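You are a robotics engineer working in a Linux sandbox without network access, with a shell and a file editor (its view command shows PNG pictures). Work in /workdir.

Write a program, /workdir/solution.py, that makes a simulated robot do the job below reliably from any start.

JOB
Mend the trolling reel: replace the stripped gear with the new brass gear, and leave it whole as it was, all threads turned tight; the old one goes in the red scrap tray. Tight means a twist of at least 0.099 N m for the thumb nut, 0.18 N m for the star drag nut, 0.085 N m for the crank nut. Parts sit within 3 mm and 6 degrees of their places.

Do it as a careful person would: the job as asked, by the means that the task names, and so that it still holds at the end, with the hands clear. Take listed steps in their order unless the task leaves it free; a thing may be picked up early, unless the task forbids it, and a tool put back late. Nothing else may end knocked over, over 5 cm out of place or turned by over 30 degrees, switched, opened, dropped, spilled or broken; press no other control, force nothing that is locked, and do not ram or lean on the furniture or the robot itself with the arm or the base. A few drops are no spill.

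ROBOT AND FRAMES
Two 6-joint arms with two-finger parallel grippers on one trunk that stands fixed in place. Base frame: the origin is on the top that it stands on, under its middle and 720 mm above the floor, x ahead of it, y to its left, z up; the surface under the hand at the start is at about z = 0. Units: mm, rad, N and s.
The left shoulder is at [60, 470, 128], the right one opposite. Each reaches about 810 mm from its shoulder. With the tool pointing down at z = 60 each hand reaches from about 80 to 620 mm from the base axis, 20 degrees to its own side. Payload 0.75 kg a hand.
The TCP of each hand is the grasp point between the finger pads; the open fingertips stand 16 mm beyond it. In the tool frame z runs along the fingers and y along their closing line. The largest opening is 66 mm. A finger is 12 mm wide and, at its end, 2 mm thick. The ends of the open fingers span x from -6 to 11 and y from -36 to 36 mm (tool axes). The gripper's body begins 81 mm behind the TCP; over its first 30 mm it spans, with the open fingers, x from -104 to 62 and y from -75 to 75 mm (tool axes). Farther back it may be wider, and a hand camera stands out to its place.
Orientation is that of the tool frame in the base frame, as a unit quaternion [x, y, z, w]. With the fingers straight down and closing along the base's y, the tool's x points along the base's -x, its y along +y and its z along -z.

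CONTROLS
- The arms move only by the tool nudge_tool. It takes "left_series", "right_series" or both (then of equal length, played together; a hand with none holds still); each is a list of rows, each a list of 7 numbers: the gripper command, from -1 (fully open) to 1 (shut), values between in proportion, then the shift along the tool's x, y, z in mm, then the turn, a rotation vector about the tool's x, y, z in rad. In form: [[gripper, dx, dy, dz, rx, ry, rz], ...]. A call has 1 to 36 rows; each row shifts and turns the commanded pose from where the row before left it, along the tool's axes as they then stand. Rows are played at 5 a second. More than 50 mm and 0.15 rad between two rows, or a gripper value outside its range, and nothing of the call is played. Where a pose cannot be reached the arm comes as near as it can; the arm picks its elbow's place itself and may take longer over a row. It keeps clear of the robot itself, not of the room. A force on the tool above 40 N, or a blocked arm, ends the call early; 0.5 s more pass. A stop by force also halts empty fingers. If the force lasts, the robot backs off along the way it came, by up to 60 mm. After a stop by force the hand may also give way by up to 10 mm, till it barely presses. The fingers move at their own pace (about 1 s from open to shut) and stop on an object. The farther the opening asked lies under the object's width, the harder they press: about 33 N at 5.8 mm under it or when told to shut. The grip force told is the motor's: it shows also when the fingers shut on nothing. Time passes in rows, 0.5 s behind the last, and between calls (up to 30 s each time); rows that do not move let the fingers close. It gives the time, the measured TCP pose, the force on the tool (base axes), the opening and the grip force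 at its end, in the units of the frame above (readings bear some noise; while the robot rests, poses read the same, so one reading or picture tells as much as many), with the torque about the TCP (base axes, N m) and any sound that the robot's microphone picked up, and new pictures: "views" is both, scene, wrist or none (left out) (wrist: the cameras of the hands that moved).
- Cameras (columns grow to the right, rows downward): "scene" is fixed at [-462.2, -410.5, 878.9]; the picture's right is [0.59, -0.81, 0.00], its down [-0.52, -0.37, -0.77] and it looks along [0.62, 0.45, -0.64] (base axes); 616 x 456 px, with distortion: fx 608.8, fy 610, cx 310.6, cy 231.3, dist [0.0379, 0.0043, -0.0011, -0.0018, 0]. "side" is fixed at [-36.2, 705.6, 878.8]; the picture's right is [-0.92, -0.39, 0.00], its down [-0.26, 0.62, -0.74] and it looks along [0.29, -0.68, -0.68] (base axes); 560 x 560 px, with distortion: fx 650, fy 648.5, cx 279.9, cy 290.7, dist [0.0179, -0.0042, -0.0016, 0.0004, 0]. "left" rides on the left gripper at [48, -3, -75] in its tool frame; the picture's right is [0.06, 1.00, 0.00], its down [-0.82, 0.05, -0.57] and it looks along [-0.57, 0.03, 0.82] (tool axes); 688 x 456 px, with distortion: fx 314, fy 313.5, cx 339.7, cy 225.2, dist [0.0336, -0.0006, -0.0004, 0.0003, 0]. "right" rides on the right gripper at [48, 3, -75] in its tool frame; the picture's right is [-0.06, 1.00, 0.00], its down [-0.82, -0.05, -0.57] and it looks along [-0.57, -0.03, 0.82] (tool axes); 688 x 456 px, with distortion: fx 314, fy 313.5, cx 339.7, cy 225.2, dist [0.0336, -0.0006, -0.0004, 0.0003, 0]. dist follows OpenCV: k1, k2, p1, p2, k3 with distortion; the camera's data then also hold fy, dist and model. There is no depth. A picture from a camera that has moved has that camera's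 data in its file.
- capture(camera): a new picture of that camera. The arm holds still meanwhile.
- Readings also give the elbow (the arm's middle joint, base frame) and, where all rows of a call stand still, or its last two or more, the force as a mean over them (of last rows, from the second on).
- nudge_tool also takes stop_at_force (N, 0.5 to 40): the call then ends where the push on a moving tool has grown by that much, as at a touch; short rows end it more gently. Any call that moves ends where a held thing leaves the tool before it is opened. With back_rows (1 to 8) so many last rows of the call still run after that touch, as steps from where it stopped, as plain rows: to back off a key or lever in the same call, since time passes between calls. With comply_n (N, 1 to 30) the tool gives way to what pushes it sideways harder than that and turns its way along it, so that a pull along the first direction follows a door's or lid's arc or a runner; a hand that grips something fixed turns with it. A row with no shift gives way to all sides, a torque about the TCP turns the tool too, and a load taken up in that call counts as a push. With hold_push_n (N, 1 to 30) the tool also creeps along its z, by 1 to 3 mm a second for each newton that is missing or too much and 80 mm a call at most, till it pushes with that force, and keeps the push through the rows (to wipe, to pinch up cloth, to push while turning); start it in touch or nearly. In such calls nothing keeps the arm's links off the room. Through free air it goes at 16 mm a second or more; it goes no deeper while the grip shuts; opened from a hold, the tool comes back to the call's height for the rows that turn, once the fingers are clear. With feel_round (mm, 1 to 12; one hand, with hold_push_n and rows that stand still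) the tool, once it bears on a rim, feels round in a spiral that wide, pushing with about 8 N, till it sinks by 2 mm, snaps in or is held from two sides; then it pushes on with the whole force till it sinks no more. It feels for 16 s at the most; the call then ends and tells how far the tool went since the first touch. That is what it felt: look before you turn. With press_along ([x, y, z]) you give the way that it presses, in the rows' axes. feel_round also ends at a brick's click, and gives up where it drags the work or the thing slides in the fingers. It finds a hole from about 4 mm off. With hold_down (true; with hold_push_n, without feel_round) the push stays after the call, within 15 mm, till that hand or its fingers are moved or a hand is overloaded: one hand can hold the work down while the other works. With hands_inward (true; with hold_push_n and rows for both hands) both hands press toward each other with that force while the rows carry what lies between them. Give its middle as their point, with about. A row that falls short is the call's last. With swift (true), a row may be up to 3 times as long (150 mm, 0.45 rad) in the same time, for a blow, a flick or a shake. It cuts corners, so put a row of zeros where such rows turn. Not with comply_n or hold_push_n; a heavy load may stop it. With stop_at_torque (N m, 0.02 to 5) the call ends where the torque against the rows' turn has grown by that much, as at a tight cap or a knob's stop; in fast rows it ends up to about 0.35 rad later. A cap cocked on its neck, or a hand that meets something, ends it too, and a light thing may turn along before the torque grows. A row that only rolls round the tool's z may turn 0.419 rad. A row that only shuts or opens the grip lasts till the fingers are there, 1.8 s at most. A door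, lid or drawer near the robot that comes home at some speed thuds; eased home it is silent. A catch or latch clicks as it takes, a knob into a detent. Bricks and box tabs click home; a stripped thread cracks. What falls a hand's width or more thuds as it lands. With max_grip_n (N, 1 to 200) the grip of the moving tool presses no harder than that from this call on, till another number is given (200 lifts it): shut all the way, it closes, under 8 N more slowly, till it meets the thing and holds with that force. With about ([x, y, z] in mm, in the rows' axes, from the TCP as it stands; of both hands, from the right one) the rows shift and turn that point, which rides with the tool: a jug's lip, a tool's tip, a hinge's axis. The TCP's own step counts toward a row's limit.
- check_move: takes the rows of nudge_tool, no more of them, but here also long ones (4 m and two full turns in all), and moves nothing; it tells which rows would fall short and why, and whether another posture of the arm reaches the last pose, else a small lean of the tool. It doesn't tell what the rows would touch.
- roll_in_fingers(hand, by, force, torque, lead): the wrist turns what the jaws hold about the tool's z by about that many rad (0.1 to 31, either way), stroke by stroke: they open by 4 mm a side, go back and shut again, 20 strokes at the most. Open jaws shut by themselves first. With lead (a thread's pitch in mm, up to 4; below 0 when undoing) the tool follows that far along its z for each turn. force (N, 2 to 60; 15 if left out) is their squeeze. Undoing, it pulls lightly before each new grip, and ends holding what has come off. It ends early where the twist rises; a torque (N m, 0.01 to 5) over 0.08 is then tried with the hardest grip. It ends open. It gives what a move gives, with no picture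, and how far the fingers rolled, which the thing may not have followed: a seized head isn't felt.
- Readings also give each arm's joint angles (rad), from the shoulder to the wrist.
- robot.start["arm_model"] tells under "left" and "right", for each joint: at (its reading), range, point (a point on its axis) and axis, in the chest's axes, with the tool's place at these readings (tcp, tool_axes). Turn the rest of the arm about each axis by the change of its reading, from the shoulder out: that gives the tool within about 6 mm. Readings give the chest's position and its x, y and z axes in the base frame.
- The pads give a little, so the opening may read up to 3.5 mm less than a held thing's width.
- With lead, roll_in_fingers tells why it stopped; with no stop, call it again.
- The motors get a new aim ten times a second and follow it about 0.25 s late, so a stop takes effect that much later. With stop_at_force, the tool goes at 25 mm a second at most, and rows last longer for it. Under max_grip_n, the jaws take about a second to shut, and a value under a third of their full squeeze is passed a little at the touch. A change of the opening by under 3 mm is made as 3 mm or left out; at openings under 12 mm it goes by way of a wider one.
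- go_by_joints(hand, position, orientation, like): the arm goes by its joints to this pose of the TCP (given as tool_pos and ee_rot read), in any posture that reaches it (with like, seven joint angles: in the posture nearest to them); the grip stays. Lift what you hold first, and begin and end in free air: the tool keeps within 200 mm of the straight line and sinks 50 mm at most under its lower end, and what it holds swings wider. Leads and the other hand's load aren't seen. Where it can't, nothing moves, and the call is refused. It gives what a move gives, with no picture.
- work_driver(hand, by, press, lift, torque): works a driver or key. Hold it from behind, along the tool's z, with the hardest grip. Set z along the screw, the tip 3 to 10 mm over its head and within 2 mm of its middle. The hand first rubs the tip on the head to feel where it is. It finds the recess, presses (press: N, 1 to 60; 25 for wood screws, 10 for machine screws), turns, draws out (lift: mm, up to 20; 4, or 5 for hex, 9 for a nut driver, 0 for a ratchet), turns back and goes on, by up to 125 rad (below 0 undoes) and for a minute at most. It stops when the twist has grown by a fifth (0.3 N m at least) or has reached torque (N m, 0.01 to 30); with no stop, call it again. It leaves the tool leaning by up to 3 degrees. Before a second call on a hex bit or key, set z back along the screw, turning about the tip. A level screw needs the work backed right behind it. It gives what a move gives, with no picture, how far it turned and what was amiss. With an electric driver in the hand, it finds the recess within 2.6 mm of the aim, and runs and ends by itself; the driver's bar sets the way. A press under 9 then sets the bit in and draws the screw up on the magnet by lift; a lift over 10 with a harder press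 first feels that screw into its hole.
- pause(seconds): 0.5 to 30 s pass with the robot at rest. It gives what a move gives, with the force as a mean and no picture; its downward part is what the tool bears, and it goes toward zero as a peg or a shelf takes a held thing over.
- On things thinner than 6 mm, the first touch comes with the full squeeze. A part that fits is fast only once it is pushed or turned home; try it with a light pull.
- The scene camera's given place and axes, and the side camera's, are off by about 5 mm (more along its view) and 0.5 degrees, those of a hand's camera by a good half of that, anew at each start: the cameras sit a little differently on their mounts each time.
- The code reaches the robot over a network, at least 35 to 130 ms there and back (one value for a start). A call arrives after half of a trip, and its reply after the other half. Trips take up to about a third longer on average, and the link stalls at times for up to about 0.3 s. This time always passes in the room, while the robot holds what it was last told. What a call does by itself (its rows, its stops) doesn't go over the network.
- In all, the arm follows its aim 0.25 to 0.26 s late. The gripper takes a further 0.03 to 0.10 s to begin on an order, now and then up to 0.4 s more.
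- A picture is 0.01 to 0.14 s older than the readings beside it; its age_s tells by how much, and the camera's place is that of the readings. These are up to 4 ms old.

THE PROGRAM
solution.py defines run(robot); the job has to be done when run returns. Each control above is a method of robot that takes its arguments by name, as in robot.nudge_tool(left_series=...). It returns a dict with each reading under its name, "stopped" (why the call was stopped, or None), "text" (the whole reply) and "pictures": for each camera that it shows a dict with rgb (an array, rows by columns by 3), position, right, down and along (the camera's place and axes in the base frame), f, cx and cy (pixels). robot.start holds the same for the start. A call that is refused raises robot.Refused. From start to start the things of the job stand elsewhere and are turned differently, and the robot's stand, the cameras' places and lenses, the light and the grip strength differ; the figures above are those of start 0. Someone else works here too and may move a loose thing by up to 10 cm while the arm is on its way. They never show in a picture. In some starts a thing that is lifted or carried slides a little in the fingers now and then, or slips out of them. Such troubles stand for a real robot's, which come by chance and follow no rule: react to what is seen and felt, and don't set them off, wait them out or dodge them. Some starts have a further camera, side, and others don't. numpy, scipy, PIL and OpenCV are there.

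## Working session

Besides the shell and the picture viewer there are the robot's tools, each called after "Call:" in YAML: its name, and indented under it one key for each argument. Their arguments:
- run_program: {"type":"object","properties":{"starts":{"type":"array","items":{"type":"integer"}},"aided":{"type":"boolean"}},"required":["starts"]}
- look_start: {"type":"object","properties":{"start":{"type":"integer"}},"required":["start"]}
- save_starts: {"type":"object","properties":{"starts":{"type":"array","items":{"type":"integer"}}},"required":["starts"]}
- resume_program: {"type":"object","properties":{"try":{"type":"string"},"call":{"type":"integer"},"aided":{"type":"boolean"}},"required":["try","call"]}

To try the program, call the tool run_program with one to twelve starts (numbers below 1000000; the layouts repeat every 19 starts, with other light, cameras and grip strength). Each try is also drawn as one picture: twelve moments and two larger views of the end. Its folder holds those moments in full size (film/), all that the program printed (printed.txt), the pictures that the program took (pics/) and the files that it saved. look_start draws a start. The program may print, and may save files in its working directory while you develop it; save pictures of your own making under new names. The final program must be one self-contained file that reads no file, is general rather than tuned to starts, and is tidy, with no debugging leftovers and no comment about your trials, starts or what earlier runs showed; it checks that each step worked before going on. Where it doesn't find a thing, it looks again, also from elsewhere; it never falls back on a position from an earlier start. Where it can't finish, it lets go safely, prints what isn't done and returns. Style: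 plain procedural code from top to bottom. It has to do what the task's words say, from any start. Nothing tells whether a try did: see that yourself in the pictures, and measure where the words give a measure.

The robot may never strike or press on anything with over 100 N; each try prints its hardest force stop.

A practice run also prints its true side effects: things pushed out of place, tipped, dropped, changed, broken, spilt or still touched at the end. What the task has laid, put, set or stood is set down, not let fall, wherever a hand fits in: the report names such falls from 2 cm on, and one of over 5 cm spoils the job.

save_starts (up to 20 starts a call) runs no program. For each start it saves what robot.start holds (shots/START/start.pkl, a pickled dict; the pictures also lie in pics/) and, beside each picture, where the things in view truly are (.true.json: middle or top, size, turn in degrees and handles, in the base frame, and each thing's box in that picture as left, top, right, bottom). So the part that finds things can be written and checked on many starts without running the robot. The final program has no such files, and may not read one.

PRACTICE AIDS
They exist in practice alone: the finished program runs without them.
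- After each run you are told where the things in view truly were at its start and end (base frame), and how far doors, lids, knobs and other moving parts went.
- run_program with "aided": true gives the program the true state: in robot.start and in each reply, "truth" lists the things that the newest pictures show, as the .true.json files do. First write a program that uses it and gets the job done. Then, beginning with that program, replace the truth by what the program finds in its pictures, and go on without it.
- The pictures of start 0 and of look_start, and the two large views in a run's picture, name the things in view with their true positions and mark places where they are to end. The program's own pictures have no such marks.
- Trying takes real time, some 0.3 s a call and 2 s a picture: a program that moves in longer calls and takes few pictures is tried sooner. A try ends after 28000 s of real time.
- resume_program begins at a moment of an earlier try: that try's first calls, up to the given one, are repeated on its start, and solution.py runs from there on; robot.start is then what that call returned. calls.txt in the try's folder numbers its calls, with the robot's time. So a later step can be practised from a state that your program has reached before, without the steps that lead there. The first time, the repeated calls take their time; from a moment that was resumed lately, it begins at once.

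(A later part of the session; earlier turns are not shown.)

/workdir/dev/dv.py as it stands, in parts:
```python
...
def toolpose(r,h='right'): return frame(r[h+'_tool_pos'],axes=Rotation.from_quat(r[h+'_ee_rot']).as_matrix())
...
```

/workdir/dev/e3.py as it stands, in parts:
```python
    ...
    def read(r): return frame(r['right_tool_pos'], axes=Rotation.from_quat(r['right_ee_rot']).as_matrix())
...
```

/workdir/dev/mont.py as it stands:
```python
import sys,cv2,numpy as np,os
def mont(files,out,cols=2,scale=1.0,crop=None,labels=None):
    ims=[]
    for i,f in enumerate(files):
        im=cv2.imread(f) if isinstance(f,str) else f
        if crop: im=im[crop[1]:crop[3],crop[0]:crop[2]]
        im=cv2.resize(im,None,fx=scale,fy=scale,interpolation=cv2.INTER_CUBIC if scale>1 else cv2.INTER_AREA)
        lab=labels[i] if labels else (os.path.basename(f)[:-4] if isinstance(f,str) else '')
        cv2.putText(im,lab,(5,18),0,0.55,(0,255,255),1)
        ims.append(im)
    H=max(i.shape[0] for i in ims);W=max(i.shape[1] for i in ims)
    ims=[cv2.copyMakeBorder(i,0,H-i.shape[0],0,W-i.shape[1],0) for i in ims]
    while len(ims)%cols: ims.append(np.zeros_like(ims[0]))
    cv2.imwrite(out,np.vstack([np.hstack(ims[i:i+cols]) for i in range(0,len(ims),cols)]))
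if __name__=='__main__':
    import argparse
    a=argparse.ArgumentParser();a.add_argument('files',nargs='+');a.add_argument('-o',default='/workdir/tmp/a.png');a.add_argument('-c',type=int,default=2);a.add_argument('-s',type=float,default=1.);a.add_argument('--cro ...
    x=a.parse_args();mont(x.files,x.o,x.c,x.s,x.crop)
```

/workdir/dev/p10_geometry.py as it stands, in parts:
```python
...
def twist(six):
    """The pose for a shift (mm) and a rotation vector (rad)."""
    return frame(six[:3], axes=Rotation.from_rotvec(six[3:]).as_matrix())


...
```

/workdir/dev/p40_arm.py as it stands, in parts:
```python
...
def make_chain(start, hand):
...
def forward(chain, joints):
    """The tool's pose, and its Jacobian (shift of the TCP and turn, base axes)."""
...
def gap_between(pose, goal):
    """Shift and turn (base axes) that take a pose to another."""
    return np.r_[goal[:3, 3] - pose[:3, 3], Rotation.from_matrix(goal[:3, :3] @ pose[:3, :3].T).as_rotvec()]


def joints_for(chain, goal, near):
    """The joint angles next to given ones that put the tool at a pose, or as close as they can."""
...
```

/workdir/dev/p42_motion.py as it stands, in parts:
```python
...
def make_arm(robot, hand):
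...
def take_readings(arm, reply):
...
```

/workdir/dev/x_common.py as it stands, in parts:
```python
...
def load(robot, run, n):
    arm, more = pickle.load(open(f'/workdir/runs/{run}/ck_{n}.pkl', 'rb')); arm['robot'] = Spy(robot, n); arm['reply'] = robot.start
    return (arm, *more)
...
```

```bash
cd /workdir; cat dev/p40_arm.py dev/p42_motion.py dev/p44_look.py dev/x_common.py dev/x_model.py dev/e5.py
```

```text
# ---------------------------------------------------------------------------------------------
# The arm's kinematics, in its six moving joints (rad).
# ---------------------------------------------------------------------------------------------


def make_chain(start, hand):
    model = start["arm_model"][hand]
    moving = [k for k, axis in enumerate(model["axis"]) if length(axis) > 0.5]
    chest = frame(start["chest position"], axes=np.array(start["chest axes"]).T)
    axes = np.array(model["axis"])[moving] @ chest[:3, :3].T
    return {"moving": moving, "at": np.array(model["at"])[moving], "range": np.array(model["range"])[moving],
            "points": carry(chest, model["point"])[moving], "axes": axes / np.linalg.norm(axes, axis=1, keepdims=True),
            "tool": twist(untwist(chest @ frame(model["tcp"], axes=np.array(model["tool_axes"]).T)))}


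def forward(chain, joints):
    """The tool's pose, and its Jacobian (shift of the TCP and turn, base axes)."""
    turns = Rotation.from_rotvec(chain["axes"] * (joints - chain["at"])[:, None]).as_matrix()
    pose, points, axes = np.eye(4), [], []
    for turn, point, axis in zip(turns, chain["points"], chain["axes"]):
        points.append(carry(pose, point))
        axes.append(pose[:3, :3] @ axis)
        pose = pose @ frame(point - turn @ point, axes=turn)
    pose = pose @ chain["tool"]
    return pose, np.vstack([np.cross(axes, pose[:3, 3] - points).T, np.transpose(axes)])


def gap_between(pose, goal):
    """Shift and turn (base axes) that take a pose to another."""
    return np.r_[goal[:3, 3] - pose[:3, 3], Rotation.from_matrix(goal[:3, :3] @ pose[:3, :3].T).as_rotvec()]


def joints_for(chain, goal, near):
    """The joint angles next to given ones that put the tool at a pose, or as close as they can."""
    joints, scale = np.array(near, float), np.array([1, 1, 1, 200, 200, 200])
    for _ in range(40):
        pose, jacobian = forward(chain, joints)
        error, jacobian = gap_between(pose, goal) * scale, jacobian * scale[:, None]
        if length(error) < 0.005:
            break
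        step = np.linalg.solve(jacobian.T @ jacobian + np.eye(6) * 4, jacobian.T @ error)
        joints += step / max(1.0, length(step) / 0.4)
    return joints


# ---------------------------------------------------------------------------------------------
# Moving. An arm's record holds its read joints, the command that it follows, and the estimated
# errors of the readings (a lasting part, and one that changes with the posture). Goals are true
# poses. Each joint is commanded past its goal by the slack that its friction needs.
# ---------------------------------------------------------------------------------------------

DOWN = np.diag([-1.0, 1.0, -1.0, 1.0])
FULL_OPENING = 66.0
SLACK = np.array([3.0, 16.0, 5.5, 2.5, 3.0, 3.5]) / 1000
LASTING_ERROR = np.radians([1.5, 1.5, 1.5, 3.0, 3.0, 4.0])
POSTURE_ERROR = np.radians([0.2, 0.25, 0.25, 0.25, 0.3, 0.4])


def pointing_down(position, yaw):
    return frame(position, yaw) @ DOWN


def make_arm(robot, hand):
    start = robot.start
    chain = make_chain(start, hand)
    arm = {"robot": robot, "hand": hand, "chain": chain, "grip": -1.0, "mount": None,
           "joints": np.array(start[hand + "_joint angles"])[chain["moving"]], "errors": np.zeros(12),
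           "doubt": np.diag(np.r_[LASTING_ERROR, POSTURE_ERROR] ** 2), "sag": np.array([0, -0.012, 0, 0, 0, 0])}
    take_readings(arm, start)
    arm["command"] = arm["joints"] + arm["sag"]
    return arm


def take_readings(arm, reply):
    hand, chain = arm["hand"], arm["chain"]
    angles = np.array(reply[hand + "_joint angles"])[chain["moving"]]
    arm["read"] = frame(reply[hand + "_tool_pos"], axes=forward(chain, angles)[0][:3, :3])
    arm["joints"] = joints_for(chain, arm["read"], angles)
    arm["width"], arm["squeeze"] = reply[hand + "_width"], reply[hand + "_finger_force"]
    arm["reply"] = reply


def joint_errors(arm):
    return arm["errors"][:6] + arm["errors"][6:]


def tool_pose(arm):
    """The tool's true pose."""
    return forward(arm["chain"], arm["joints"] + joint_errors(arm))[0]


def joints_at(arm, goal, near=None):
    """What the joints read when the tool truly is at a pose."""
    errors = joint_errors(arm)
    return joints_for(arm["chain"], goal, (arm["joints"] if near is None else near) + errors) - errors


def after_call(arm, reply, free=True):
    """Take in a reply. A joint that slid in free air shows how far it sags under its command."""
    before = arm["joints"]
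    take_readings(arm, reply)
    moved, lag = arm["joints"] - before, arm["command"] - arm["joints"]
    if free:
        sag = np.where(np.abs(moved) > 0.003, 0.5 * arm["sag"] + 0.5 * (lag - SLACK * np.sign(moved)), arm["sag"])
        arm["sag"] = np.clip(sag, lag - SLACK, lag + SLACK)
    keep = np.r_[np.ones(6), np.ones(6) * np.exp(-length(moved * (1, 1, 1, 1, 1, 0.15)) / 0.6)]
    arm["errors"] *= keep
    arm["doubt"] = arm["doubt"] * np.outer(keep, keep) + np.diag((1 - keep ** 2) * np.tile(POSTURE_ERROR, 2) ** 2)


def rows_for(arm, commands):
    """Rows that take the command through the given joint angles."""
    poses = [forward(arm["chain"], joints)[0] for joints in [arm["command"], *commands]]
    return [[arm["grip"], *untwist(inverse(a) @ b).tolist()] for a, b in zip(poses, poses[1:])]


def play(arm, commands, rest=1, free=True, **options):
    """Command the joints through the given angles, a row each, and rest a little."""
    commands = list(commands) + [commands[-1] if len(commands) else arm["command"]] * rest
    for first in range(0, len(commands), 36):
        part = commands[first:first + 36]
        reply = arm["robot"].nudge_tool(**{arm["hand"] + "_series": rows_for(arm, part)}, **options)
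        arm["command"] = np.array(part[-1])
        after_call(arm, reply, free and not reply["stopped"])
        if reply["stopped"]:
            arm["command"] = arm["joints"] + arm["sag"]
            return False
    return True


def straight_path(arm, goal, pace=25.0):
    """Joint readings along the straight way to a pose, pace mm apart. The wrist rolls within its range."""
    start, near, path = tool_pose(arm), arm["joints"], []
    roll = joints_at(arm, goal)[5]
    roll = wrap(roll, 2 * np.pi) if abs(roll) > arm["chain"]["range"][5, 1] else roll
    level = goal @ twist([0, 0, 0, 0, 0, -np.radians(yaw_of(inverse(start) @ goal))])
    gap = gap_between(start, level)
    count = int(np.ceil(max(1e-6, length(gap[:3]) / pace, (length(gap[3:]) + abs(roll - near[5])) / 0.11)))
    for share in np.arange(1, count + 1) / count:
        step = twist(gap * share)
        near = joints_at(arm, frame(start[:3, 3] + step[:3, 3], axes=step[:3, :3] @ start[:3, :3]), near)
        path.append(np.r_[near[:5], arm["joints"][5] + (roll - arm["joints"][5]) * share])
    return path


def with_slack(arm, path):
    """The commands under which the joints follow a path."""
    commands, here, lag = [], arm["joints"], arm["command"] - arm["joints"] - arm["sag"]
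    for joints in path:
        step = joints - here
        lag = np.clip(np.where(lag * step < 0, 0.0, lag) + step * 6, -SLACK, SLACK)
        commands.append(joints + arm["sag"] + lag)
        here = joints
    return commands


def move(arm, goal, pace=25.0, **options):
    return play(arm, with_slack(arm, straight_path(arm, goal, pace)), **options)


def miss(arm, goal):
    """How far the fingertips are from where a pose would have them: sideways and in height (mm), and in angle."""
    pose = tool_pose(arm)
    gap = carry(goal, (0, 0, 16)) - carry(pose, (0, 0, 16))
    return length(gap[:2]), abs(gap[2]), float(np.degrees(length(gap_between(pose, goal)[3:])))


def settle(arm, goal, within=0.4, tries=8):
    """Go to a pose in free air, and trim until the readings say that the tool is there."""
    for _ in range(tries):
        sideways, height, angle = miss(arm, goal)
        if sideways < within and height < 2 * within and angle < 0.6 + within:
            return True
        move(arm, goal, 20.0, rest=2)
    return False


def set_grip(arm, opening, force=200, rest=3):
    arm["grip"] = float(np.clip(1 - 2 * opening / FULL_OPENING, -1, 1))
    play(arm, [], rest, free=False, max_grip_n=force)


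def hand_view(arm):
    """A new picture of a hand's camera, with the camera's estimated true pose."""
    play(arm, [], free=False, views="wrist")
    view = make_view(arm["reply"]["pictures"][arm["hand"]], tool_pose(arm) @ arm["mount"])
    view["blind"] = finger_mask(view, arm["mount"], arm["width"])
    return view


def calibrate(arm, view, landmarks, pivot):
    """Correct the arm's readings, and the view's pose, by where fixed things appear in the view."""
    tool, jacobian = forward(arm["chain"], arm["joints"] + joint_errors(arm))
    jacobian[:3] += np.cross(jacobian[3:].T, pivot[:3, 3] - tool[:3, 3]).T
    slopes = np.hstack([jacobian, jacobian])
    expected = slopes @ arm["doubt"] @ slopes.T
    sigma = np.sqrt(np.diag(expected)) * 1.5 + spread(1.0, 0.4)
    fit = fit_solids(view, landmarks, arm.get("cover", []), frame(pivot[:3, 3]), sigma,
                     (20, 12, 6, 3, 2) if sigma[:3].max() > 5 else (8, 4, 2))
    if fit["share"] < 0.35 or fit["matched"] < 40:
        return fit
    seen = gap_between(frame(pivot[:3, 3]), inverse(fit["motion"]) @ frame(pivot[:3, 3]))
    gain = arm["doubt"] @ slopes.T @ np.linalg.inv(expected + fit["covariance"] * 4 + np.diag(spread(0.1, 0.1) ** 2))
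    arm["errors"] += gain @ seen
    arm["doubt"] -= gain @ slopes @ arm["doubt"]
    view["pose"] = tool_pose(arm) @ arm["mount"]
    return fit | {"seen": seen}


import pickle, os
np.set_printoptions(precision=2, suppress=True, linewidth=200)
LOG = open('log.txt', 'w')
def log(*a): print(*a, file=LOG, flush=True)
def deg6(x): return np.r_[x[:3], np.degrees(x[3:])]
class Spy:
    def __init__(s, robot, n0=0): s.r = robot; s.start = robot.start; s.Refused = robot.Refused; s.n = n0; s.calls = []
    def __getattr__(s, name):
        def f(**k):
            rep = getattr(s.r, name)(**k); s.n += 1
            s.calls.append((s.n, name, k, {a: b for a, b in rep.items() if a != 'pictures'}))
            extra = [l for l in rep['text'].split('\n') if not l.startswith(('t:', 'left', 'right_', 'right joints', 'chest'))]
            if extra and name != 'capture': log('   #', s.n, name, ' | '.join(extra)[:600])
            return rep
        return f
def st(tag, arm):
    T = tool_pose(arm); r = arm['reply']; h = arm['hand']
    log(arm['robot'].n, tag, 't', r['t'], 'tip', carry(T, (0, 0, 16)), 'yaw %.1f lean %.1f' % (yaw_of(T @ DOWN), lean_of(T)), 'w', arm['width'], arm['squeeze'], 'F', r[h + '_wrist_force'], 'T', r[h + '_ft_torque'], 'q6 %.2f' % arm['joints'][5])
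def keep(tag, arm, view):
    os.makedirs('v', exist_ok=True)
    pickle.dump(dict(view=view | {'rgb': view['rgb'].astype(np.uint8)}, tool=tool_pose(arm), mount=arm['mount'], width=arm['width'], joints=arm['joints'], truth=arm['reply'].get('truth'), tag=tag), open('v/%04d.pkl' % arm['robot'].n, 'wb'))
def save(arm, *more):
    pickle.dump(({k: v for k, v in arm.items() if k not in ('robot', 'reply')}, more), open('ck_%d.pkl' % arm['robot'].n, 'wb')); log('CHECKPOINT', arm['robot'].n)
def load(robot, run, n):
    arm, more = pickle.load(open(f'/workdir/runs/{run}/ck_{n}.pkl', 'rb')); arm['robot'] = Spy(robot, n); arm['reply'] = robot.start
    return (arm, *more)
def tip_at(p, yaw, x=0.0): return pointing_down(p, yaw) @ frame((-x, 0, -16))
P = dict(bx=59.52,by=74.56,bz=13.21,sr=3.08,sh=3.46,sx=49.83,sy=64.95,s2r=2.26,s2h=4.14,s2x=13.83,ky=50.04,kx=24.74,kw=7.66,kz=29.78,tr=7.67,tc=2,tt=6.68,nr=8.59,nz=170.19,nc=4.05,ny=43.97,nt=6.45,lr=40.87,lz=30,cr=41.75,cz0=88.19,cz1=104,tz=122,sa=-89.95,la=12.6,lb=6.14,lc=14.15,lz0=121.92,lz1=129.45,ax=6.97,az0=141.45,az1=143.25,ur=8.8,uz=160.71,uc=2.45,ut=7.41); P['or']=14.38
def model(p, gone=()):
    S=[block(p['bx'],p['by'],0,p['bz'],'wood','tb')]
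    for sx in(-1,1):
        for sy in(-1,1):
            S+=[disc(p['sr'],p['bz'],p['bz']+p['sh'],'shiny','tb',(sx*p['sx'],sy*p['sy']))]
            S+=[disc(p['s2r'],p['kz'],p['kz']+p['s2h'],'shiny','tb',(sx*p['s2x'],sy*p['ky']))]
    for sy in(-1,1):
        S+=[block(p['kx'],p['kw'],p['bz'],p['kz'],'wood','tb',(0,sy*p['ky']))]
        if f't{sy}' not in gone: S+=[disc(p['tr'],104,p['tz']-p['tc'],'shiny','',(8,31*sy)),disc(p['tr'],p['tz']-p['tc'],p['tz'],'steel','t',(8,31*sy),p['tt'])]
        if 'crank' not in gone: S+=[disc(p['nr'],p['az1'],p['nz']-p['nc'],'black','s',(-20,p['ny']*sy)),disc(p['nr'],p['nz']-p['nc'],p['nz'],'black','tbs',(-20,p['ny']*sy),p['nt'])]
    S+=[disc(42,p['bz'],88,'shiny'),block(3,36,45,60,'shiny','',(53,0)),block(6,11,45,60,'shiny','',(46,0)),disc(5,88,156,'shiny','',(-20,0))]
    if 'cover' not in gone: S+=[disc(p['cr'],p['cz0'],p['cz1'],'red','tbs'),disc(p['or'],104,116,'red','',(-20,0))]
    for k in range(5 if 'star' not in gone else 0):
        a=p['sa']+72*k
        S+=[solid(True,p['la'],p['lb'],p['lz0'],p['lz1'],'gold','tb',(-20+p['lc']*np.cos(np.radians(a)),p['lc']*np.sin(np.radians(a))),a)]
    if 'crank' not in gone: S+=[disc(10,137,145,'shiny','',(-20,0)),block(p['ax'],53,p['az0'],p['az1'],'shiny','tb',(-20,0))]
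    if 'nut' not in gone: S+=[disc(p['ur'],145,p['uz']-p['uc'],'blue','bs',(-20,0)),disc(p['ur'],p['uz']-p['uc'],p['uz'],'blue','ts',(-20,0),p['ut'])]
    return S
def look(arm, W, gone=(), tag='look', coarse=False):
    v = hand_view(arm); S = placed(model(P, gone), W); pv = W @ frame((0, 0, 110))
    if coarse:
        for k in range(2):
            sc, sh = match_colours(v, S, [], 60); c = carry(inverse(v['pose']), pv[:3, 3])
            d = v['pose'][:3, :3] @ np.r_[sh / v['focal'] * c[2], 0]
            goal = frame(-d) @ tool_pose(arm)
            arm['errors'][:6] += joints_for(arm['chain'], goal, arm['joints']) - arm['joints'] - joint_errors(arm)
            v['pose'] = tool_pose(arm) @ arm['mount']
    f = calibrate(arm, v, S, pv)
    log(arm['robot'].n, tag, 'share %.2f' % f['share'], f['matched'], deg6(f.get('seen', np.zeros(6))), 'err', np.degrees(joint_errors(arm)))
    keep(tag, arm, v)
    return v
def begin(robot):
    robot = Spy(robot); arm = make_arm(robot, 'right')
    th = {t['name']: t for t in robot.start['truth']}; W = frame((*th['reel side cover']['centre'][:2], 0))
    T = tool_pose(arm); move(arm, frame((0, 0, 25)) @ T)
    move(arm, pointing_down((200, -250, 340), 45))
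    move(arm, pointing_down(carry(W, (0, -50, 270)), 60))
    play(arm, [], views='wrist'); rep = arm['reply']
    arm['mount'] = find_mount(rep['pictures']['right'], arm['read'], arm['width']); log('mount', arm['mount'][:3, 3])
    look(arm, W, coarse=True); look(arm, W)
    return arm, W
def run(robot):
    arm, W = begin(robot); robot = arm['robot']
    g = tip_at(carry(W, (-20, 0, 180)), 0)
    log(settle(arm, g)); st('hover', arm); look(arm, W)
    set_grip(arm, 32)
    log(settle(arm, g)); st('hover', arm); look(arm, W)
    g = tip_at(carry(W, (-20, 0, 164)), 0)
    log(settle(arm, g)); st('hover', arm); look(arm, W)
    g = tip_at(carry(W, (-20, 0, 148)), 0)
    log(settle(arm, g)); st('at', arm); look(arm, W)
    save(arm, W)
    set_grip(arm, 0, 15, 8); st('grip', arm); look(arm, W)
    for k in range(3):
        rep = robot.roll_in_fingers(hand='right', by=-6.3, lead=-1.0); after_call(arm, rep, False); st('rolled', arm)
        look(arm, W, ('nut',)); log([t for t in arm['reply']['truth'] if t['name'] == 'crank nut'])
    pickle.dump(robot.calls, open('calls.pkl', 'wb'))
```

```bash
cd /workdir; cat dev/dv.py dev/vv.py dev/ba.py dev/plot.py; ls runs runs/007_start0; cat runs/007_start0/log.txt | cut -c1-260 | tail -40; python3 -c "
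import json; d=json.load(open('shots/0/pics/000_scene.true.json')) if False else None
import glob; print(glob.glob('shots/0/pics/*'))"
```

```text
"""dev helpers: loads the program's parts into this namespace"""
import glob,pickle,sys,os,json,time
sys.path.insert(0,'/workdir/dev')
from mont import mont
for _f in sorted(glob.glob('/workdir/dev/p[0-9]*.py')): exec(compile(open(_f).read(),_f,'exec'))
np.set_printoptions(precision=2,suppress=True,linewidth=200)
def undist(view):
    H,W=view['rgb'].shape[:2]
    g=np.stack(np.meshgrid(np.arange(W),np.arange(H)),-1).astype(float)
    return look_up(view,g)[0]
def overlay(view,solids,s=3,crop=None,count=None,gamma=.7,margin=15,size=None):
    im=(255*(undist(view)/255.)**gamma).astype(np.uint8)[:,:,::-1]
    e=visible_edges(view,placed(solids,inverse(view['pose'])),count or len(solids))
    px=pixels_of(view,e['points'])
    if crop is None:
        if len(px): crop=[int(max(0,px[:,0].min()-margin)),int(max(0,px[:,1].min()-margin)),int(px[:,0].max()+margin),int(px[:,1].max()+margin)]
        else: crop=[0,0,688,456]
    im=im[crop[1]:crop[3],crop[0]:crop[2]]
    if size: s=min(size/im.shape[0],size/im.shape[1])
    im=cv2.resize(im,None,fx=s,fy=s,interpolation=cv2.INTER_CUBIC)
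    if len(px):
        off,fit=edge_peaks(view,e,2)
        ok=(fit*(abs(off)<1)).max(1)>0.1
        for p,o in zip(px,ok):
            q=((p-crop[:2]+.5)*s-.5)*8
            cv2.circle(im,(int(q[0]),int(q[1])),9,(0,255,0) if o else (255,0,255),-1,cv2.LINE_AA,3)
    return im
def toolpose(r,h='right'): return frame(r[h+'_tool_pos'],axes=Rotation.from_quat(r[h+'_ee_rot']).as_matrix())
def deg6(x): return np.r_[x[:3],np.degrees(x[3:])]
"""view kept views: vv.py run n1 n2 ... [-c cols] [-s scale] [--crop x0 y0 x1 y1]"""
exec(open('/workdir/dev/dv.py').read())
def lv(run,n):
    d=pickle.load(open(glob.glob(f'/workdir/runs/{run}*/v/{n:04d}.pkl')[0],'rb'));d['view']['rgb']=d['view']['rgb'].astype(np.float32);return d
if __name__=='__main__':
    import argparse
    a=argparse.ArgumentParser();a.add_argument('run');a.add_argument('n',nargs='+',type=int);a.add_argument('-c',type=int,default=3);a.add_argument('-s',type=float,default=1.5);a.add_argument('--crop',type=int,nargs=4,default=[170,0,510,260])
    x=a.parse_args();D=[lv(x.run,n) for n in x.n]
    mont([(255*(d['view']['rgb']/255)**.75).astype(np.uint8)[:,:,::-1].copy() for d in D],'/workdir/tmp/a.png',x.c,x.s,x.crop,[f"{n} {d['tag']}" for n,d in zip(x.n,D)])
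exec(open('/workdir/dev/dv.py').read())
import scipy.sparse as sp
def blind_dark(v):
    m=np.zeros(v['rgb'].shape[:2],np.uint8)
    return m
def ba(items,P,free,iters=(4,3,2,2,2),verbose=True,prior=3.0):
    """items: list of (view, modelfn(P)->solids in world). Adjusts view poses and P."""
    P0=dict(P)
    for reach in iters:
        n=len(free);A=np.eye(n)/prior**2;b=np.array([P0[k]-P[k] for k in free])/prior**2;store=[];rs=[]
        cache={}
        for v,fn in items:
            if fn not in cache: cache[fn]=(fn(P),[fn({**P,k:P[k]+.01}) for k in free])
            S,Sd=cache[fn];tc=inverse(v['pose']);Sc=placed(S,tc)
            e=visible_edges(v,Sc,len(Sc),2.0)
            off,fit=edge_peaks(v,e,reach)
            pull=fit*np.exp(-.5*(off/(reach*.45))**2);j=pull.argmax(1);ar=np.arange(len(j))
            r=off[ar,j];w=pull[ar,j]/(pull[ar,j]+.12)/(1+(r/(reach*.25))**2)
            Jc=edge_slopes(v,e,np.eye(4));Jp=np.zeros((len(r),n))
            for o in set(e['owner']):
                m=e['owner']==o
                loc=carry(np.linalg.inv(Sc[o]['place']),e['points'][m])
                for k in range(n):
                    s2=Sd[k][o]
                    if s2['taper']==S[o]['taper'] and np.array_equal(s2['place'],S[o]['place']): continue
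                    l2=loc.copy();l2[:,:2]*=((1+(s2['taper']-1)*loc[:,2])/(1+(S[o]['taper']-1)*loc[:,2]))[:,None]
                    Jp[m,k]=((carry(tc@s2['place'],l2)-e['points'][m])*Jc[m,:3]).sum(1)/.01
            w=w/.5**2
            Hcc=(Jc.T*w)@Jc+np.diag(1/spread(5,2)**2);Hcp=(Jc.T*w)@Jp;gc=(Jc.T*w)@r
            Hi=np.linalg.inv(Hcc)
            A+=(Jp.T*w)@Jp-Hcp.T@Hi@Hcp;b+=(Jp.T*w)@r-Hcp.T@Hi@gc
            store.append((Hi,Hcp,gc));rs.append(r[w>1])
        d=np.linalg.solve(A,b)
        for k,x in zip(free,d): P[k]+=float(x)
        for (v,fn),(Hi,Hcp,gc) in zip(items,store):
            v['pose']=v['pose']@inverse(twist(Hi@(gc-Hcp@d)))
        if verbose: print('reach',reach,'rms',np.sqrt(np.mean(np.concatenate(rs)**2)).round(3),len(np.concatenate(rs)))
    sd=np.sqrt(np.diag(np.linalg.inv(A)))
    print(' '.join(f'{k}={P[k]:.2f}'+(f'(±{s:.1f})' if s>.15 else '') for k,s in zip(free,sd)))
def fk(model,q):
    T=np.eye(4)
    for a,p,ax,x in zip(model['at'],model['point'],model['axis'],q):
        R=Rotation.from_rotvec(np.array(ax)*(x-a)).as_matrix();T=T@frame(np.array(p)-R@p,axes=R)
    return frame((0,0,128))@T@twist(untwist(frame(model['tcp'],axes=np.array(model['tool_axes']).T)))
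import cv2,numpy as np
def plot(series,w=460,h=260,title=''):
    im=np.full((h,w,3),255,np.uint8);al=np.vstack([np.c_[x,y] for x,y in series]);lo,hi=al.min(0),al.max(0);hi=np.maximum(hi,lo+1e-6)
    cols=[(200,0,0),(0,0,220),(0,150,0),(0,140,220),(160,0,160),(90,90,90)]
    f=lambda p:(int(45+(p[0]-lo[0])/(hi[0]-lo[0])*(w-55)),int(h-22-(p[1]-lo[1])/(hi[1]-lo[1])*(h-45)))
    for k in range(5):
        y=lo[1]+(hi[1]-lo[1])*k/4;cv2.line(im,f((lo[0],y)),f((hi[0],y)),(225,225,225));cv2.putText(im,f'{y:.3g}',(0,f((0,y))[1]+4),0,.38,(0,0,0))
        x=lo[0]+(hi[0]-lo[0])*k/4;cv2.putText(im,f'{x:.3g}',(f((x,0))[0]-18,h-5),0,.38,(0,0,0))
    for (x,y),c in zip(series,cols*5):
        p=[f(q) for q in zip(x,y)]
        cv2.polylines(im,[np.array(p)],False,c,1,cv2.LINE_AA)
        for q in p: cv2.circle(im,q,2,c,-1)
    cv2.putText(im,title,(50,14),0,.5,(0,0,0));return im
runs:
002_start0
003_start0
003_start11
003_start14
004_start0
004_start14
005_start0
006_start0
007_start0

runs/007_start0:
calls.pkl
calls.txt
ck_31.pkl
film
film.png
log.txt
pics
printed.txt
solution.py
v
mount [ 51.59   4.44 -77.08]
5 look share 0.81 267 [-2.06  0.11  6.53 -2.93  1.45  5.46] err [-1.89  0.15  0.18  0.72  2.59 -7.21]
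6 look share 0.83 275 [ 0.02  0.52  0.11 -0.3  -0.13  0.1 ] err [-1.8   0.3  -0.01  0.64  2.72 -7.16]
False
14 hover t 21.1 tip [ 105.94 -109.85  180.49] yaw 0.2 lean 0.2 w 66.0 0.1 F [-1.5, -10.5, -4.6] T [0.32, 0.09, -0.08] q6 1.57
15 look share 0.78 427 [-0.27 -0.02 -0.08 -0.14 -0.22  0.09] err [-1.61  0.32 -0.    0.47  2.78 -7.03]
True
19 hover t 27.5 tip [ 104.83 -110.32  179.35] yaw -0.1 lean 0.0 w 32.0 0.1 F [-1.4, -13.1, -3.9] T [-0.31, 0.18, 0.04] q6 1.57
20 look share 0.79 411 [ 0.03 -0.07  0.21 -0.12 -0.08 -0.17] err [-1.59  0.36 -0.07  0.44  2.86 -6.9 ]
False
28 hover t 38.3 tip [ 104.29 -111.65  165.14] yaw -0.0 lean 0.2 w 32.0 0.1 F [1.3, 5.1, -3.9] T [0.27, 0.05, -0.05] q6 1.57
29 look share 0.78 391 [ 0.12 -0.31 -0.07 -0.15 -0.05 -0.14] err [-1.6   0.38 -0.08  0.41  2.94 -6.8 ]
True
30 at t 40.5 tip [ 104.76 -109.69  148.03] yaw -0.1 lean 0.2 w 32.0 0.0 F [-1.1, 1.4, 5.6] T [-0.23, 0.03, -0.06] q6 1.57
31 look share 0.71 433 [ 0.09  0.03  0.15  0.08 -0.04 -0.01] err [-1.6   0.34 -0.05  0.4   2.89 -6.79]
CHECKPOINT 31
32 grip t 44.6 tip [ 104.96 -110.05  146.32] yaw -0.1 lean 0.1 w 17.4 12.7 F [0.3, -0.8, 4.1] T [0.05, 0.16, 0.0] q6 1.56
33 look share 0.70 411 [ 0.09  0.08 -0.23 -0.04 -0.07  0.07] err [-1.59  0.36 -0.05  0.37  2.88 -6.81]
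   # 34 roll_in_fingers fingers rolled: -5.672 | strokes: 5
34 rolled t 121.1 tip [ 105.59 -107.8   134.62] yaw -113.7 lean 1.1 w 65.5 0.1 F [-0.1, -4.9, -2.9] T [0.32, 0.04, 0.0] q6 -2.73
35 look share 0.34 160 [0. 0. 0. 0. 0. 0.] err [-1.61  0.33 -0.01  0.43  2.84 -6.85]
[{'name': 'crank nut', 'centre': [105.0, -110.0, 154.0], 'size': [18.0, 18.0, 15.0], 'yaw': -163.0, 'tilt': 0, 'foot_top_z': [146.0, 161.0]}]
   # 36 roll_in_fingers fingers rolled: -0.035 | strokes: 3
36 rolled t 196.0 tip [ 107.9  -105.35  124.97] yaw -113.0 lean 2.5 w 65.5 0.0 F [0.1, -2.1, 3.5] T [-0.08, -0.1, -0.01] q6 -2.73
37 look share 0.37 224 [ 0.13  0.28  0.7  -0.94  0.11 -0.32] err [-1.62  0.82 -0.75  0.42  3.72 -6.6 ]
[{'name': 'crank nut', 'centre': [105.0, -110.0, 154.0], 'size': [18.0, 18.0, 15.0], 'yaw': -163.0, 'tilt': 0, 'foot_top_z': [146.0, 161.0]}]
   # 38 roll_in_fingers fingers rolled: 0.0 | strokes: 0 | stopped: the grip shut on nothing
38 rolled t 236.0 tip [ 105.05 -100.    116.72] yaw -103.9 lean 2.7 w 33.3 13.1 F [1.2, 3.6, 3.2] T [-0.36, 0.21, -0.01] q6 -2.89
39 look share 0.29 165 [0. 0. 0. 0. 0. 0.] err [-1.62  0.8  -0.72  0.42  3.69 -6.61]
[{'name': 'crank nut', 'centre': [105.0, -110.0, 154.0], 'size': [18.0, 18.0, 15.0], 'yaw': -163.0, 'tilt': 0, 'foot_top_z': [146.0, 161.0]}]
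['shots/0/pics/000_scene.png', 'shots/0/pics/000_left.json', 'shots/0/pics/000_left.png', 'shots/0/pics/000_side.true.json', 'shots/0/pics/000_scene.json', 'shots/0/pics/000_scene.true.json', 'shots/0/pics/000_right.true.json', 'shots/0/pics/000_right.png', 'shots/0/pics/000_left.true.json', 'shots/0/pics/000_side.json', 'shots/0/pics/000_right.json', 'shots/0/pics/000_side.png']
```

View /workdir/start0/pics/000_scene.png

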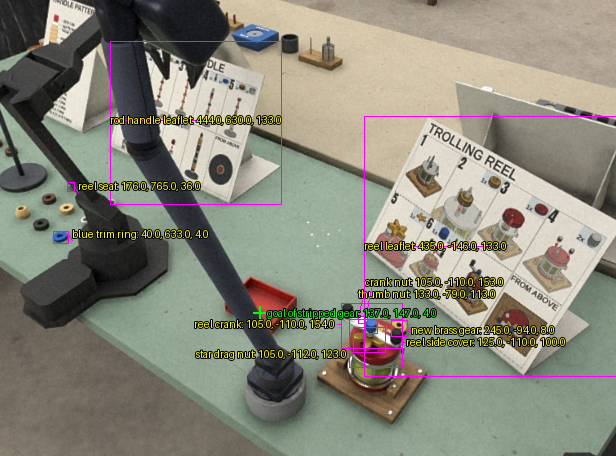

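```bash
cd /workdir; cat > tmp/s1.py <<'E'
exec(open('/workdir/dev/dv.py').read())
calls=pickle.load(open('runs/007_start0/calls.pkl','rb'))
st=pickle.load(open('shots/0/start.pkl','rb'))
class R: start=st
arm=make_arm(R,'right')
C=forward(arm['chain'],arm['command'])[0]; c=arm['command']
for n,name,k,rep in calls[:33]:
    if name!='nudge_tool': continue
    for r in k['right_series']: C=C@twist(np.array(r[1:]))
    c0=c;c=joints_for(arm['chain'],C,c);q0=arm['joints'];take_readings(arm,rep)
    print(n,len(k['right_series']),'dc',((c-c0)*1000).round(1),'dq',((arm['joints']-q0)*1000).round(1),'lag',((c-arm['joints'])*1000).round(1))
print(forward(arm['chain'],arm['joints'])[1].round(2))
print(calls[20][3]['text'])
E
python3 tmp/s1.py
```

```text
1 2 dc [   0.    44.9 -122.3   -0.6   90.9   -1.9] dq [  -0.2   34.9 -113.4   -0.    89.5   -0.2] lag [ 0.2 -2.  -8.9 -0.6  1.4 -1.8]
2 12 dc [969.1 -64.3  81.3   1.8 -38.4 179.4] dq [967.5 -71.3  89.4  -2.  -35.  171.5] lag [  1.8   5.1 -17.    3.1  -1.9   6.2]
3 7 dc [ 359.4  144.8  115.8    5.4 -239.9  100.7] dq [ 357.9  147.2   95.5    2.  -230.7  102.9] lag [  3.3   2.6   3.4   6.5 -11.1   4. ]
4 1 dc [0. 0. 0. 0. 0. 0.] dq [ 0.1  1.  -1.1  3.  -3.9  0.1] lag [ 3.1  1.6  4.5  3.5 -7.2  3.9]
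5 1 dc [0. 0. 0. 0. 0. 0.] dq [-0.1 -0.4  1.1 -0.  -0.7 -0.1] lag [ 3.2  2.   3.4  3.5 -6.5  3.9]
6 1 dc [0. 0. 0. 0. 0. 0.] dq [-0.   0.5  0.4  0.   0.   0. ] lag [ 3.2  1.5  3.   3.5 -6.5  3.9]
7 14 dc [ 114.6  137.    88.   -14.5 -279.8 1253.2] dq [ 110.6  140.    87.4  -10.  -279.4 1248.6] lag [ 7.3 -1.6  3.5 -1.  -6.9  8.6]
8 3 dc [  3.8 -37.7 -12.4  -0.5   6.7   2.9] dq [ 5.8 -6.7  0.3 -1.9 -0.7  5.8] lag [  5.3 -32.6  -9.2   0.5   0.5   5.7]
9 3 dc [-7.  -5.2 -2.2  5.   2.5 -8.4] dq [-0.1 -1.8 -2.6 -0.1  5.4 -0.1] lag [ -1.6 -36.   -8.9   5.6  -2.3  -2.6]
10 3 dc [-1.9 -3.4  7.5  1.5 -7.4 -2.7] dq [-2.5 -3.2  2.   0.1 -2.8 -3.5] lag [ -1.  -36.3  -3.4   7.   -6.9  -1.8]
11 3 dc [ 6.  -0.2 -7.5  1.5 -0.   7.3] dq [-1.  -1.9 -0.9  7.1 -1.2 -1. ] lag [  6.  -34.6 -10.    1.5  -5.8   6.5]
12 3 dc [ 1.6 26.2 -0.8 -7.8  6.   1.7] dq [ 3.  -0.8 -0.6 -5.1 -0.6  6.1] lag [  4.5  -7.5 -10.2  -1.2   0.8   2.1]
13 3 dc [-6.7  5.8 -0.2 -0.4  1.7 -9.2] dq [-0.6  0.1 -0.1  0.   0.  -0.6] lag [ -1.7  -1.8 -10.3  -1.6   2.6  -6.5]
14 3 dc [-0.9  2.5 -0.1 -0.5  1.7 -3.8] dq [-1.4  3.1 -2.6 -4.   3.4 -7.4] lag [-1.2 -2.4 -7.9  1.9  0.9 -3. ]
15 1 dc [0. 0. 0. 0. 0. 0.] dq [ 0.  -0.4  0.1 -0.  -0.8  0. ] lag [-1.3 -2.  -8.   1.9  1.7 -3. ]
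16 3 dc [0. 0. 0. 0. 0. 0.] dq [-0.8  1.7 -1.9  0.   2.1 -0.8] lag [-0.5 -3.8 -6.1  1.9 -0.4 -2.2]
17 3 dc [ -3.  -33.6  12.1   9.6  -8.3   7.2] dq [-2.3 -2.3  3.9  7.  -6.6 -2.3] lag [ -1.2 -35.1   2.    4.5  -2.2   7.3]
18 3 dc [ 6.  -1.   1.3 -5.3  7.1  5. ] dq [ 0.6 -5.6  7.5 -0.   9.2  3.6] lag [  4.2 -30.5  -4.1  -0.8  -4.3   8.7]
19 3 dc [ -3.4  34.3 -14.1  -0.6  -9.5   1.4] dq [-0.1  3.5 -2.6  0.  -9.9  3.9] lag [  0.9   0.4 -15.6  -1.4  -3.9   6.2]
20 1 dc [0. 0. 0. 0. 0. 0.] dq [-0.2 -0.7  0.2  0.  -1.5 -0.2] lag [  1.1   1.1 -15.9  -1.5  -2.3   6.4]
21 3 dc [ -1.4   7.4  54.2   2.6 -52.4 -10.6] dq [ -2.5   4.3  43.2  -0.1 -54.4  -9.4] lag [ 2.2  4.2 -4.9  1.2 -0.3  5.3]
22 3 dc [ 4.5  3.9 -8.5 -0.3  8.7  9.5] dq [-0.5  3.3  0.6  0.  -0.9  6.5] lag [  7.2   4.8 -14.    0.9   9.2   8.2]
23 3 dc [ 2.8  0.6 -2.8 -0.3  6.  -7.8] dq [ 1.5  2.  -0.4  0.   7.4 -0.5] lag [  8.4   3.5 -16.3   0.6   7.9   0.9]
24 3 dc [  1.3 -24.2  -0.6  -0.6  -6.7  -1.1] dq [ 4.4  1.9 -3.7  0.   3.8 -0.7] lag [  5.4 -22.6 -13.3  -0.1  -2.6   0.4]
25 3 dc [-7.5 -7.8 12.5 -1.1 -5.6 -0.5] dq [-0.2 -0.9  0.5 -2.  -1.6 -2.2] lag [ -1.9 -29.5  -1.3   0.8  -6.6   2.1]
26 3 dc [-2.8 -2.3  2.5  4.6 -3.5  7. ] dq [ -3.5  -1.3   3.9   2.  -10.6   0.6] lag [ -1.2 -30.5  -2.6   3.5   0.4   8.6]
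27 3 dc [  6.3  -1.  -11.7  -3.1   9.5   1.2] dq [ 0.2  0.5 -1.4 -0.   3.9  3.2] lag [  4.9 -32.  -12.9   0.4   6.1   6.6]
28 3 dc [ 0.5 -1.5  5.7 -0.6  3.2 -8. ] dq [ 1.8 -4.7  0.   0.  10.6 -0.2] lag [  3.6 -28.9  -7.2  -0.2  -1.4  -1.2]
29 1 dc [0. 0. 0. 0. 0. 0.] dq [-0.1 -2.7  2.7  0.1 -4.1 -2. ] lag [  3.7 -26.2  -9.9  -0.3   2.7   0.9]
30 3 dc [ -6.   42.5  48.3   4.3 -63.2  -3.7] dq [ -0.3  13.5  41.7  -0.1 -60.1   0.7] lag [-2.1  2.8 -3.3  4.1 -0.5 -3.5]
31 1 dc [0. 0. 0. 0. 0. 0.] dq [-0.3 -0.1  1.1  0.  -1.  -0.3] lag [-1.8  2.9 -4.4  4.1  0.6 -3.2]
32 8 dc [0. 0. 0. 0. 0. 0.] dq [-1.3  3.   1.6  2.  -0.6 -1.3] lag [-0.5 -0.1 -6.   2.1  1.2 -1.9]
33 1 dc [0. 0. 0. 0. 0. 0.] dq [0. 0. 0. 0. 0. 0.] lag [-0.5 -0.1 -6.   2.1  1.2 -1.9]
[[-370.6     3.53  -25.41 -191.83  -19.09    0.04]
 [  37.2    36.23 -260.6    18.48 -198.48   -0.09]
 [   0.   -372.46 -304.63   -1.08  -11.2    -0.  ]
 [   0.     -1.     -1.      0.09   -1.      0.01]
 [   0.      0.1     0.1     0.97    0.1     0.05]
 [   1.      0.     -0.     -0.21   -0.     -1.  ]]
t: 29.6
left_tool_pos: [300.3, 469.5, 326.2]
left_ee_rot: [0.003, 1.0, 0.0, -0.003]
left_wrist_force: [-0.1, -0.5, -0.3]
left_mean force: [0.11, -0.09, -0.01]
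left_ft_torque: [0.05, 0.01, 0.02]
left_width: 66.0
left_finger_force: 0.0
left_joint angles: [0.002, -0.337, 0.0, 1.587, 0.0, 1.899, -0.005]
left_elbow: [16.8, 470.1, 431.0]
right_tool_pos: [98.3, -99.1, 183.6]
right_ee_rot: [0.044, 0.999, 0.03, 0.006]
right_wrist_force: [-1.2, 1.0, 7.1]
right_mean force: [-0.69, 1.48, 6.71]
right_ft_torque: [-0.35, -0.01, -0.06]
right_width: 32.0
right_finger_force: 0.0
right_joint angles: [1.471, 0.014, 0.0, 1.703, -0.007, 1.361, 1.56]
right_elbow: [66.1, -407.1, 426.9]
right joints allow a turn about the tool's z of: [1.396, -4.538]
chest position: [-0.0, -0.1, 128.1]
chest axes: [[1.0, 0.0, 0.0], [0.0, 1.0, 0.0], [0.0, 0.0, 1.0]]
```

```bash
cd /workdir; cat > tmp/s2.py <<'E'
exec(open('/workdir/dev/dv.py').read())
calls=pickle.load(open('runs/007_start0/calls.pkl','rb'))
st=pickle.load(open('shots/0/start.pkl','rb'))
ch=make_chain(st,'right')
for n,name,k,rep in calls[:33]:
    q=np.array(rep['right_joint angles'])[ch['moving']]
    T=toolpose(rep);F=forward(ch,q)[0]
    print(n,rep['right_tool_pos'],rep['right_ee_rot'],[rep['right_joint angles'][i] for i in ch['moving']],(gap_between(F,T)*[1,1,1,1e3,1e3,1e3]).round(1), rep['left_tool_pos'],rep['left_joint angles'][3:6])
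E
python3 tmp/s2.py
```

```text
1 [335.9, -460.2, 344.6] [0.003, 1.0, -0.003, -0.009] [0.038, -0.194, 1.388, -0.003, 1.967, 0.044] [ 0.3 -0.  -0.1 -2.4 -0.5  2. ] [300.3, 469.9, 326.2] [1.585, -0.002, 1.901]
2 [199.9, -251.4, 338.8] [-0.384, 0.924, -0.002, 0.001] [1.005, -0.265, 1.477, -0.005, 1.932, 0.215] [ 0.   0.2 -0.1  1.1 -0.2  0.4] [300.3, 469.8, 326.2] [1.585, -0.002, 1.901]
3 [126.4, -157.8, 268.0] [-0.499, 0.866, -0.006, -0.003] [1.363, -0.117, 1.573, -0.003, 1.7, 0.318] [-0.1 -0.1  0.3  0.7 -0.5  1.7] [300.3, 469.8, 326.2] [1.585, -0.002, 1.899]
4 [126.0, -156.6, 268.0] [-0.499, 0.866, -0.004, -0.003] [1.363, -0.117, 1.573, 0.0, 1.696, 0.318] [-0.1  0.2  0.3 -0.4 -0.6  1.4] [300.3, 469.8, 326.2] [1.585, -0.002, 1.899]
5 [126.0, -156.7, 267.8] [-0.499, 0.866, -0.004, -0.004] [1.363, -0.117, 1.573, 0.0, 1.696, 0.318] [-0.1  0.1  0.1 -1.4  1.1  1.4] [300.3, 469.8, 326.2] [1.585, -0.002, 1.899]
6 [126.0, -156.7, 267.5] [-0.499, 0.866, -0.004, -0.004] [1.363, -0.117, 1.574, 0.0, 1.696, 0.318] [-0.   0.3  0.1 -0.4  0.9  1.4] [300.3, 469.7, 326.2] [1.585, -0.002, 1.899]
7 [98.2, -99.1, 193.2] [0.046, 0.999, 0.02, 0.007] [1.473, 0.024, 1.66, -0.01, 1.417, 1.566] [-0.3 -0.   0.   0.  -1.4  0.5] [300.3, 469.7, 326.2] [1.585, -0.002, 1.899]
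8 [96.4, -99.3, 195.6] [0.046, 0.999, 0.023, 0.008] [1.48, 0.017, 1.66, -0.012, 1.417, 1.573] [ 0.1  0.  -0.2 -0.9 -1.3  0.3] [300.3, 469.7, 326.2] [1.585, -0.002, 1.899]
9 [96.4, -99.9, 197.0] [0.046, 0.999, 0.023, 0.007] [1.478, 0.014, 1.66, -0.012, 1.421, 1.571] [-0.5  0.5  0.1  0.2  0.7  0.4] [300.3, 469.7, 326.2] [1.585, -0.002, 1.899]
10 [97.3, -100.1, 197.6] [0.046, 0.999, 0.024, 0.007] [1.477, 0.012, 1.658, -0.012, 1.421, 1.569] [-0.   0.  -0.6 -1.8  1.  -0.6] [300.3, 469.6, 326.2] [1.585, -0.002, 1.899]
11 [96.3, -99.7, 198.6] [0.046, 0.999, 0.027, 0.004] [1.477, 0.01, 1.658, -0.005, 1.419, 1.569] [ 0.3  0.  -0.4 -0.1  0.2  0.3] [300.3, 469.6, 326.2] [1.585, -0.002, 1.899]
12 [96.2, -99.5, 199.1] [0.046, 0.999, 0.027, 0.007] [1.478, 0.01, 1.656, -0.01, 1.419, 1.573] [-0.4 -0.2 -0.5 -2.  -0.9  2.6] [300.3, 469.6, 326.2] [1.585, -0.002, 1.899]
13 [96.4, -99.5, 199.1] [0.046, 0.999, 0.028, 0.006] [1.478, 0.01, 1.656, -0.01, 1.419, 1.573] [-0.2 -0.2 -0.5  0.1  1.   2.7] [300.3, 469.6, 326.2] [1.585, -0.002, 1.899]
14 [97.7, -99.5, 198.7] [0.043, 0.999, 0.026, 0.009] [1.477, 0.012, 1.656, -0.014, 1.421, 1.566] [-0.   0.2 -0.1  0.2 -1.   2.2] [300.3, 469.6, 326.2] [1.585, -0.002, 1.899]
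15 [97.7, -99.4, 198.8] [0.043, 0.999, 0.026, 0.009] [1.477, 0.012, 1.655, -0.014, 1.421, 1.566] [-0.1  0.1 -0.4 -0.8 -0.9  2.2] [300.3, 469.6, 326.2] [1.585, -0.002, 1.899]
16 [98.0, -99.3, 198.7] [0.043, 0.999, 0.026, 0.009] [1.477, 0.014, 1.655, -0.014, 1.421, 1.566] [ 0.2  0.   0.3  1.2 -1.1  2.2] [300.3, 469.6, 326.2] [1.585, -0.002, 1.899]
17 [97.5, -99.0, 198.4] [0.045, 0.999, 0.028, 0.006] [1.475, 0.012, 1.656, -0.007, 1.417, 1.564] [ 0.3 -0.1 -0.5 -0.1 -1.5 -1. ] [300.3, 469.6, 326.2] [1.585, -0.002, 1.899]
18 [96.9, -102.9, 198.1] [0.046, 0.999, 0.023, 0.005] [1.475, 0.005, 1.667, -0.007, 1.424, 1.567] [ 0.1  0.3  0.1  0.9 -0.2  0. ] [300.3, 469.6, 326.2] [1.585, 0.0, 1.899]
19 [97.2, -100.1, 197.7] [0.048, 0.998, 0.027, 0.006] [1.475, 0.01, 1.662, -0.007, 1.415, 1.571] [ 0.1 -0.1 -0.1 -0.1 -1.8 -0.1] [300.3, 469.5, 326.2] [1.585, 0.0, 1.899]
20 [97.3, -99.9, 197.9] [0.048, 0.998, 0.027, 0.006] [1.475, 0.01, 1.66, -0.007, 1.415, 1.571] [ 0.2 -0.4 -0.5 -2.1 -1.6 -0.1] [300.3, 469.5, 326.2] [1.587, 0.0, 1.899]
21 [98.3, -99.1, 183.6] [0.044, 0.999, 0.03, 0.006] [1.471, 0.014, 1.703, -0.007, 1.361, 1.56] [-0.4 -0.3 -0.6 -3.  -0.9  0.6] [300.3, 469.5, 326.2] [1.587, 0.0, 1.899]
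22 [98.5, -98.9, 182.2] [0.048, 0.998, 0.029, 0.006] [1.471, 0.017, 1.703, -0.007, 1.361, 1.567] [-0.2 -0.3 -0.9 -2.  -1.3 -0.5] [300.3, 469.5, 326.2] [1.587, 0.0, 1.899]
23 [97.8, -100.1, 181.5] [0.046, 0.999, 0.024, 0.006] [1.473, 0.019, 1.703, -0.007, 1.368, 1.567] [-0.  -0.3 -0.8 -3.1 -1.8  1.6] [300.3, 469.5, 326.2] [1.587, 0.0, 1.899]
24 [96.2, -99.7, 181.9] [0.044, 0.999, 0.024, 0.005] [1.478, 0.019, 1.703, -0.007, 1.37, 1.567] [ 0.3  0.3 -0.4 -1.1 -0.1  0.7] [300.3, 469.5, 326.2] [1.587, 0.0, 1.899]
25 [96.7, -99.6, 182.1] [0.044, 0.999, 0.025, 0.006] [1.477, 0.019, 1.703, -0.009, 1.368, 1.564] [-0.   0.1 -0.2 -0.9  0.1 -1.7] [300.2, 469.5, 326.2] [1.587, 0.0, 1.899]
26 [97.7, -98.6, 181.5] [0.045, 0.999, 0.029, 0.006] [1.473, 0.017, 1.707, -0.007, 1.358, 1.564] [-0.2  0.3 -0.4 -1.1 -1.4  0.6] [300.2, 469.5, 326.2] [1.587, 0.0, 1.899]
27 [97.6, -99.0, 181.7] [0.047, 0.998, 0.029, 0.006] [1.473, 0.017, 1.707, -0.007, 1.361, 1.567] [-0.2  0.5 -0.2  1.9 -1.7 -0.5] [300.2, 469.5, 326.2] [1.587, 0.0, 1.899]
28 [96.7, -101.3, 183.3] [0.045, 0.999, 0.026, 0.006] [1.475, 0.014, 1.707, -0.007, 1.37, 1.567] [-0.2  0.1  0.4  1.8 -2.1  1.7] [300.2, 469.5, 326.2] [1.587, 0.0, 1.899]
29 [96.7, -101.3, 183.5] [0.045, 0.999, 0.026, 0.006] [1.477, 0.012, 1.705, -0.007, 1.37, 1.567] [ 0.5 -0.3 -0.8 -2.1 -1.7 -0.4] [300.2, 469.5, 326.2] [1.587, 0.0, 1.899]
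30 [97.0, -99.2, 166.4] [0.045, 0.999, 0.029, 0.005] [1.475, 0.024, 1.751, -0.007, 1.307, 1.566] [-0.1  0.3 -0.  -1.   0.5  0.3] [300.2, 469.5, 326.2] [1.587, 0.0, 1.899]
31 [97.1, -99.3, 166.1] [0.045, 0.999, 0.029, 0.005] [1.475, 0.024, 1.751, -0.007, 1.307, 1.566] [ 0.   0.2 -0.3 -1.   0.5  0.3] [300.2, 469.5, 326.2] [1.587, 0.0, 1.899]
32 [97.2, -99.5, 164.5] [0.045, 0.999, 0.027, 0.005] [1.473, 0.028, 1.751, -0.005, 1.307, 1.564] [-0.3 -0.1 -0.4 -1.2 -1.6  0.7] [300.2, 469.8, 326.2] [1.587, 0.0, 1.899]
33 [97.2, -99.5, 164.5] [0.044, 0.999, 0.027, 0.005] [1.473, 0.028, 1.751, -0.005, 1.307, 1.564] [-0.3 -0.1 -0.4 -1.2 -1.6  2.7] [300.2, 469.9, 326.2] [1.587, 0.0, 1.899]
```

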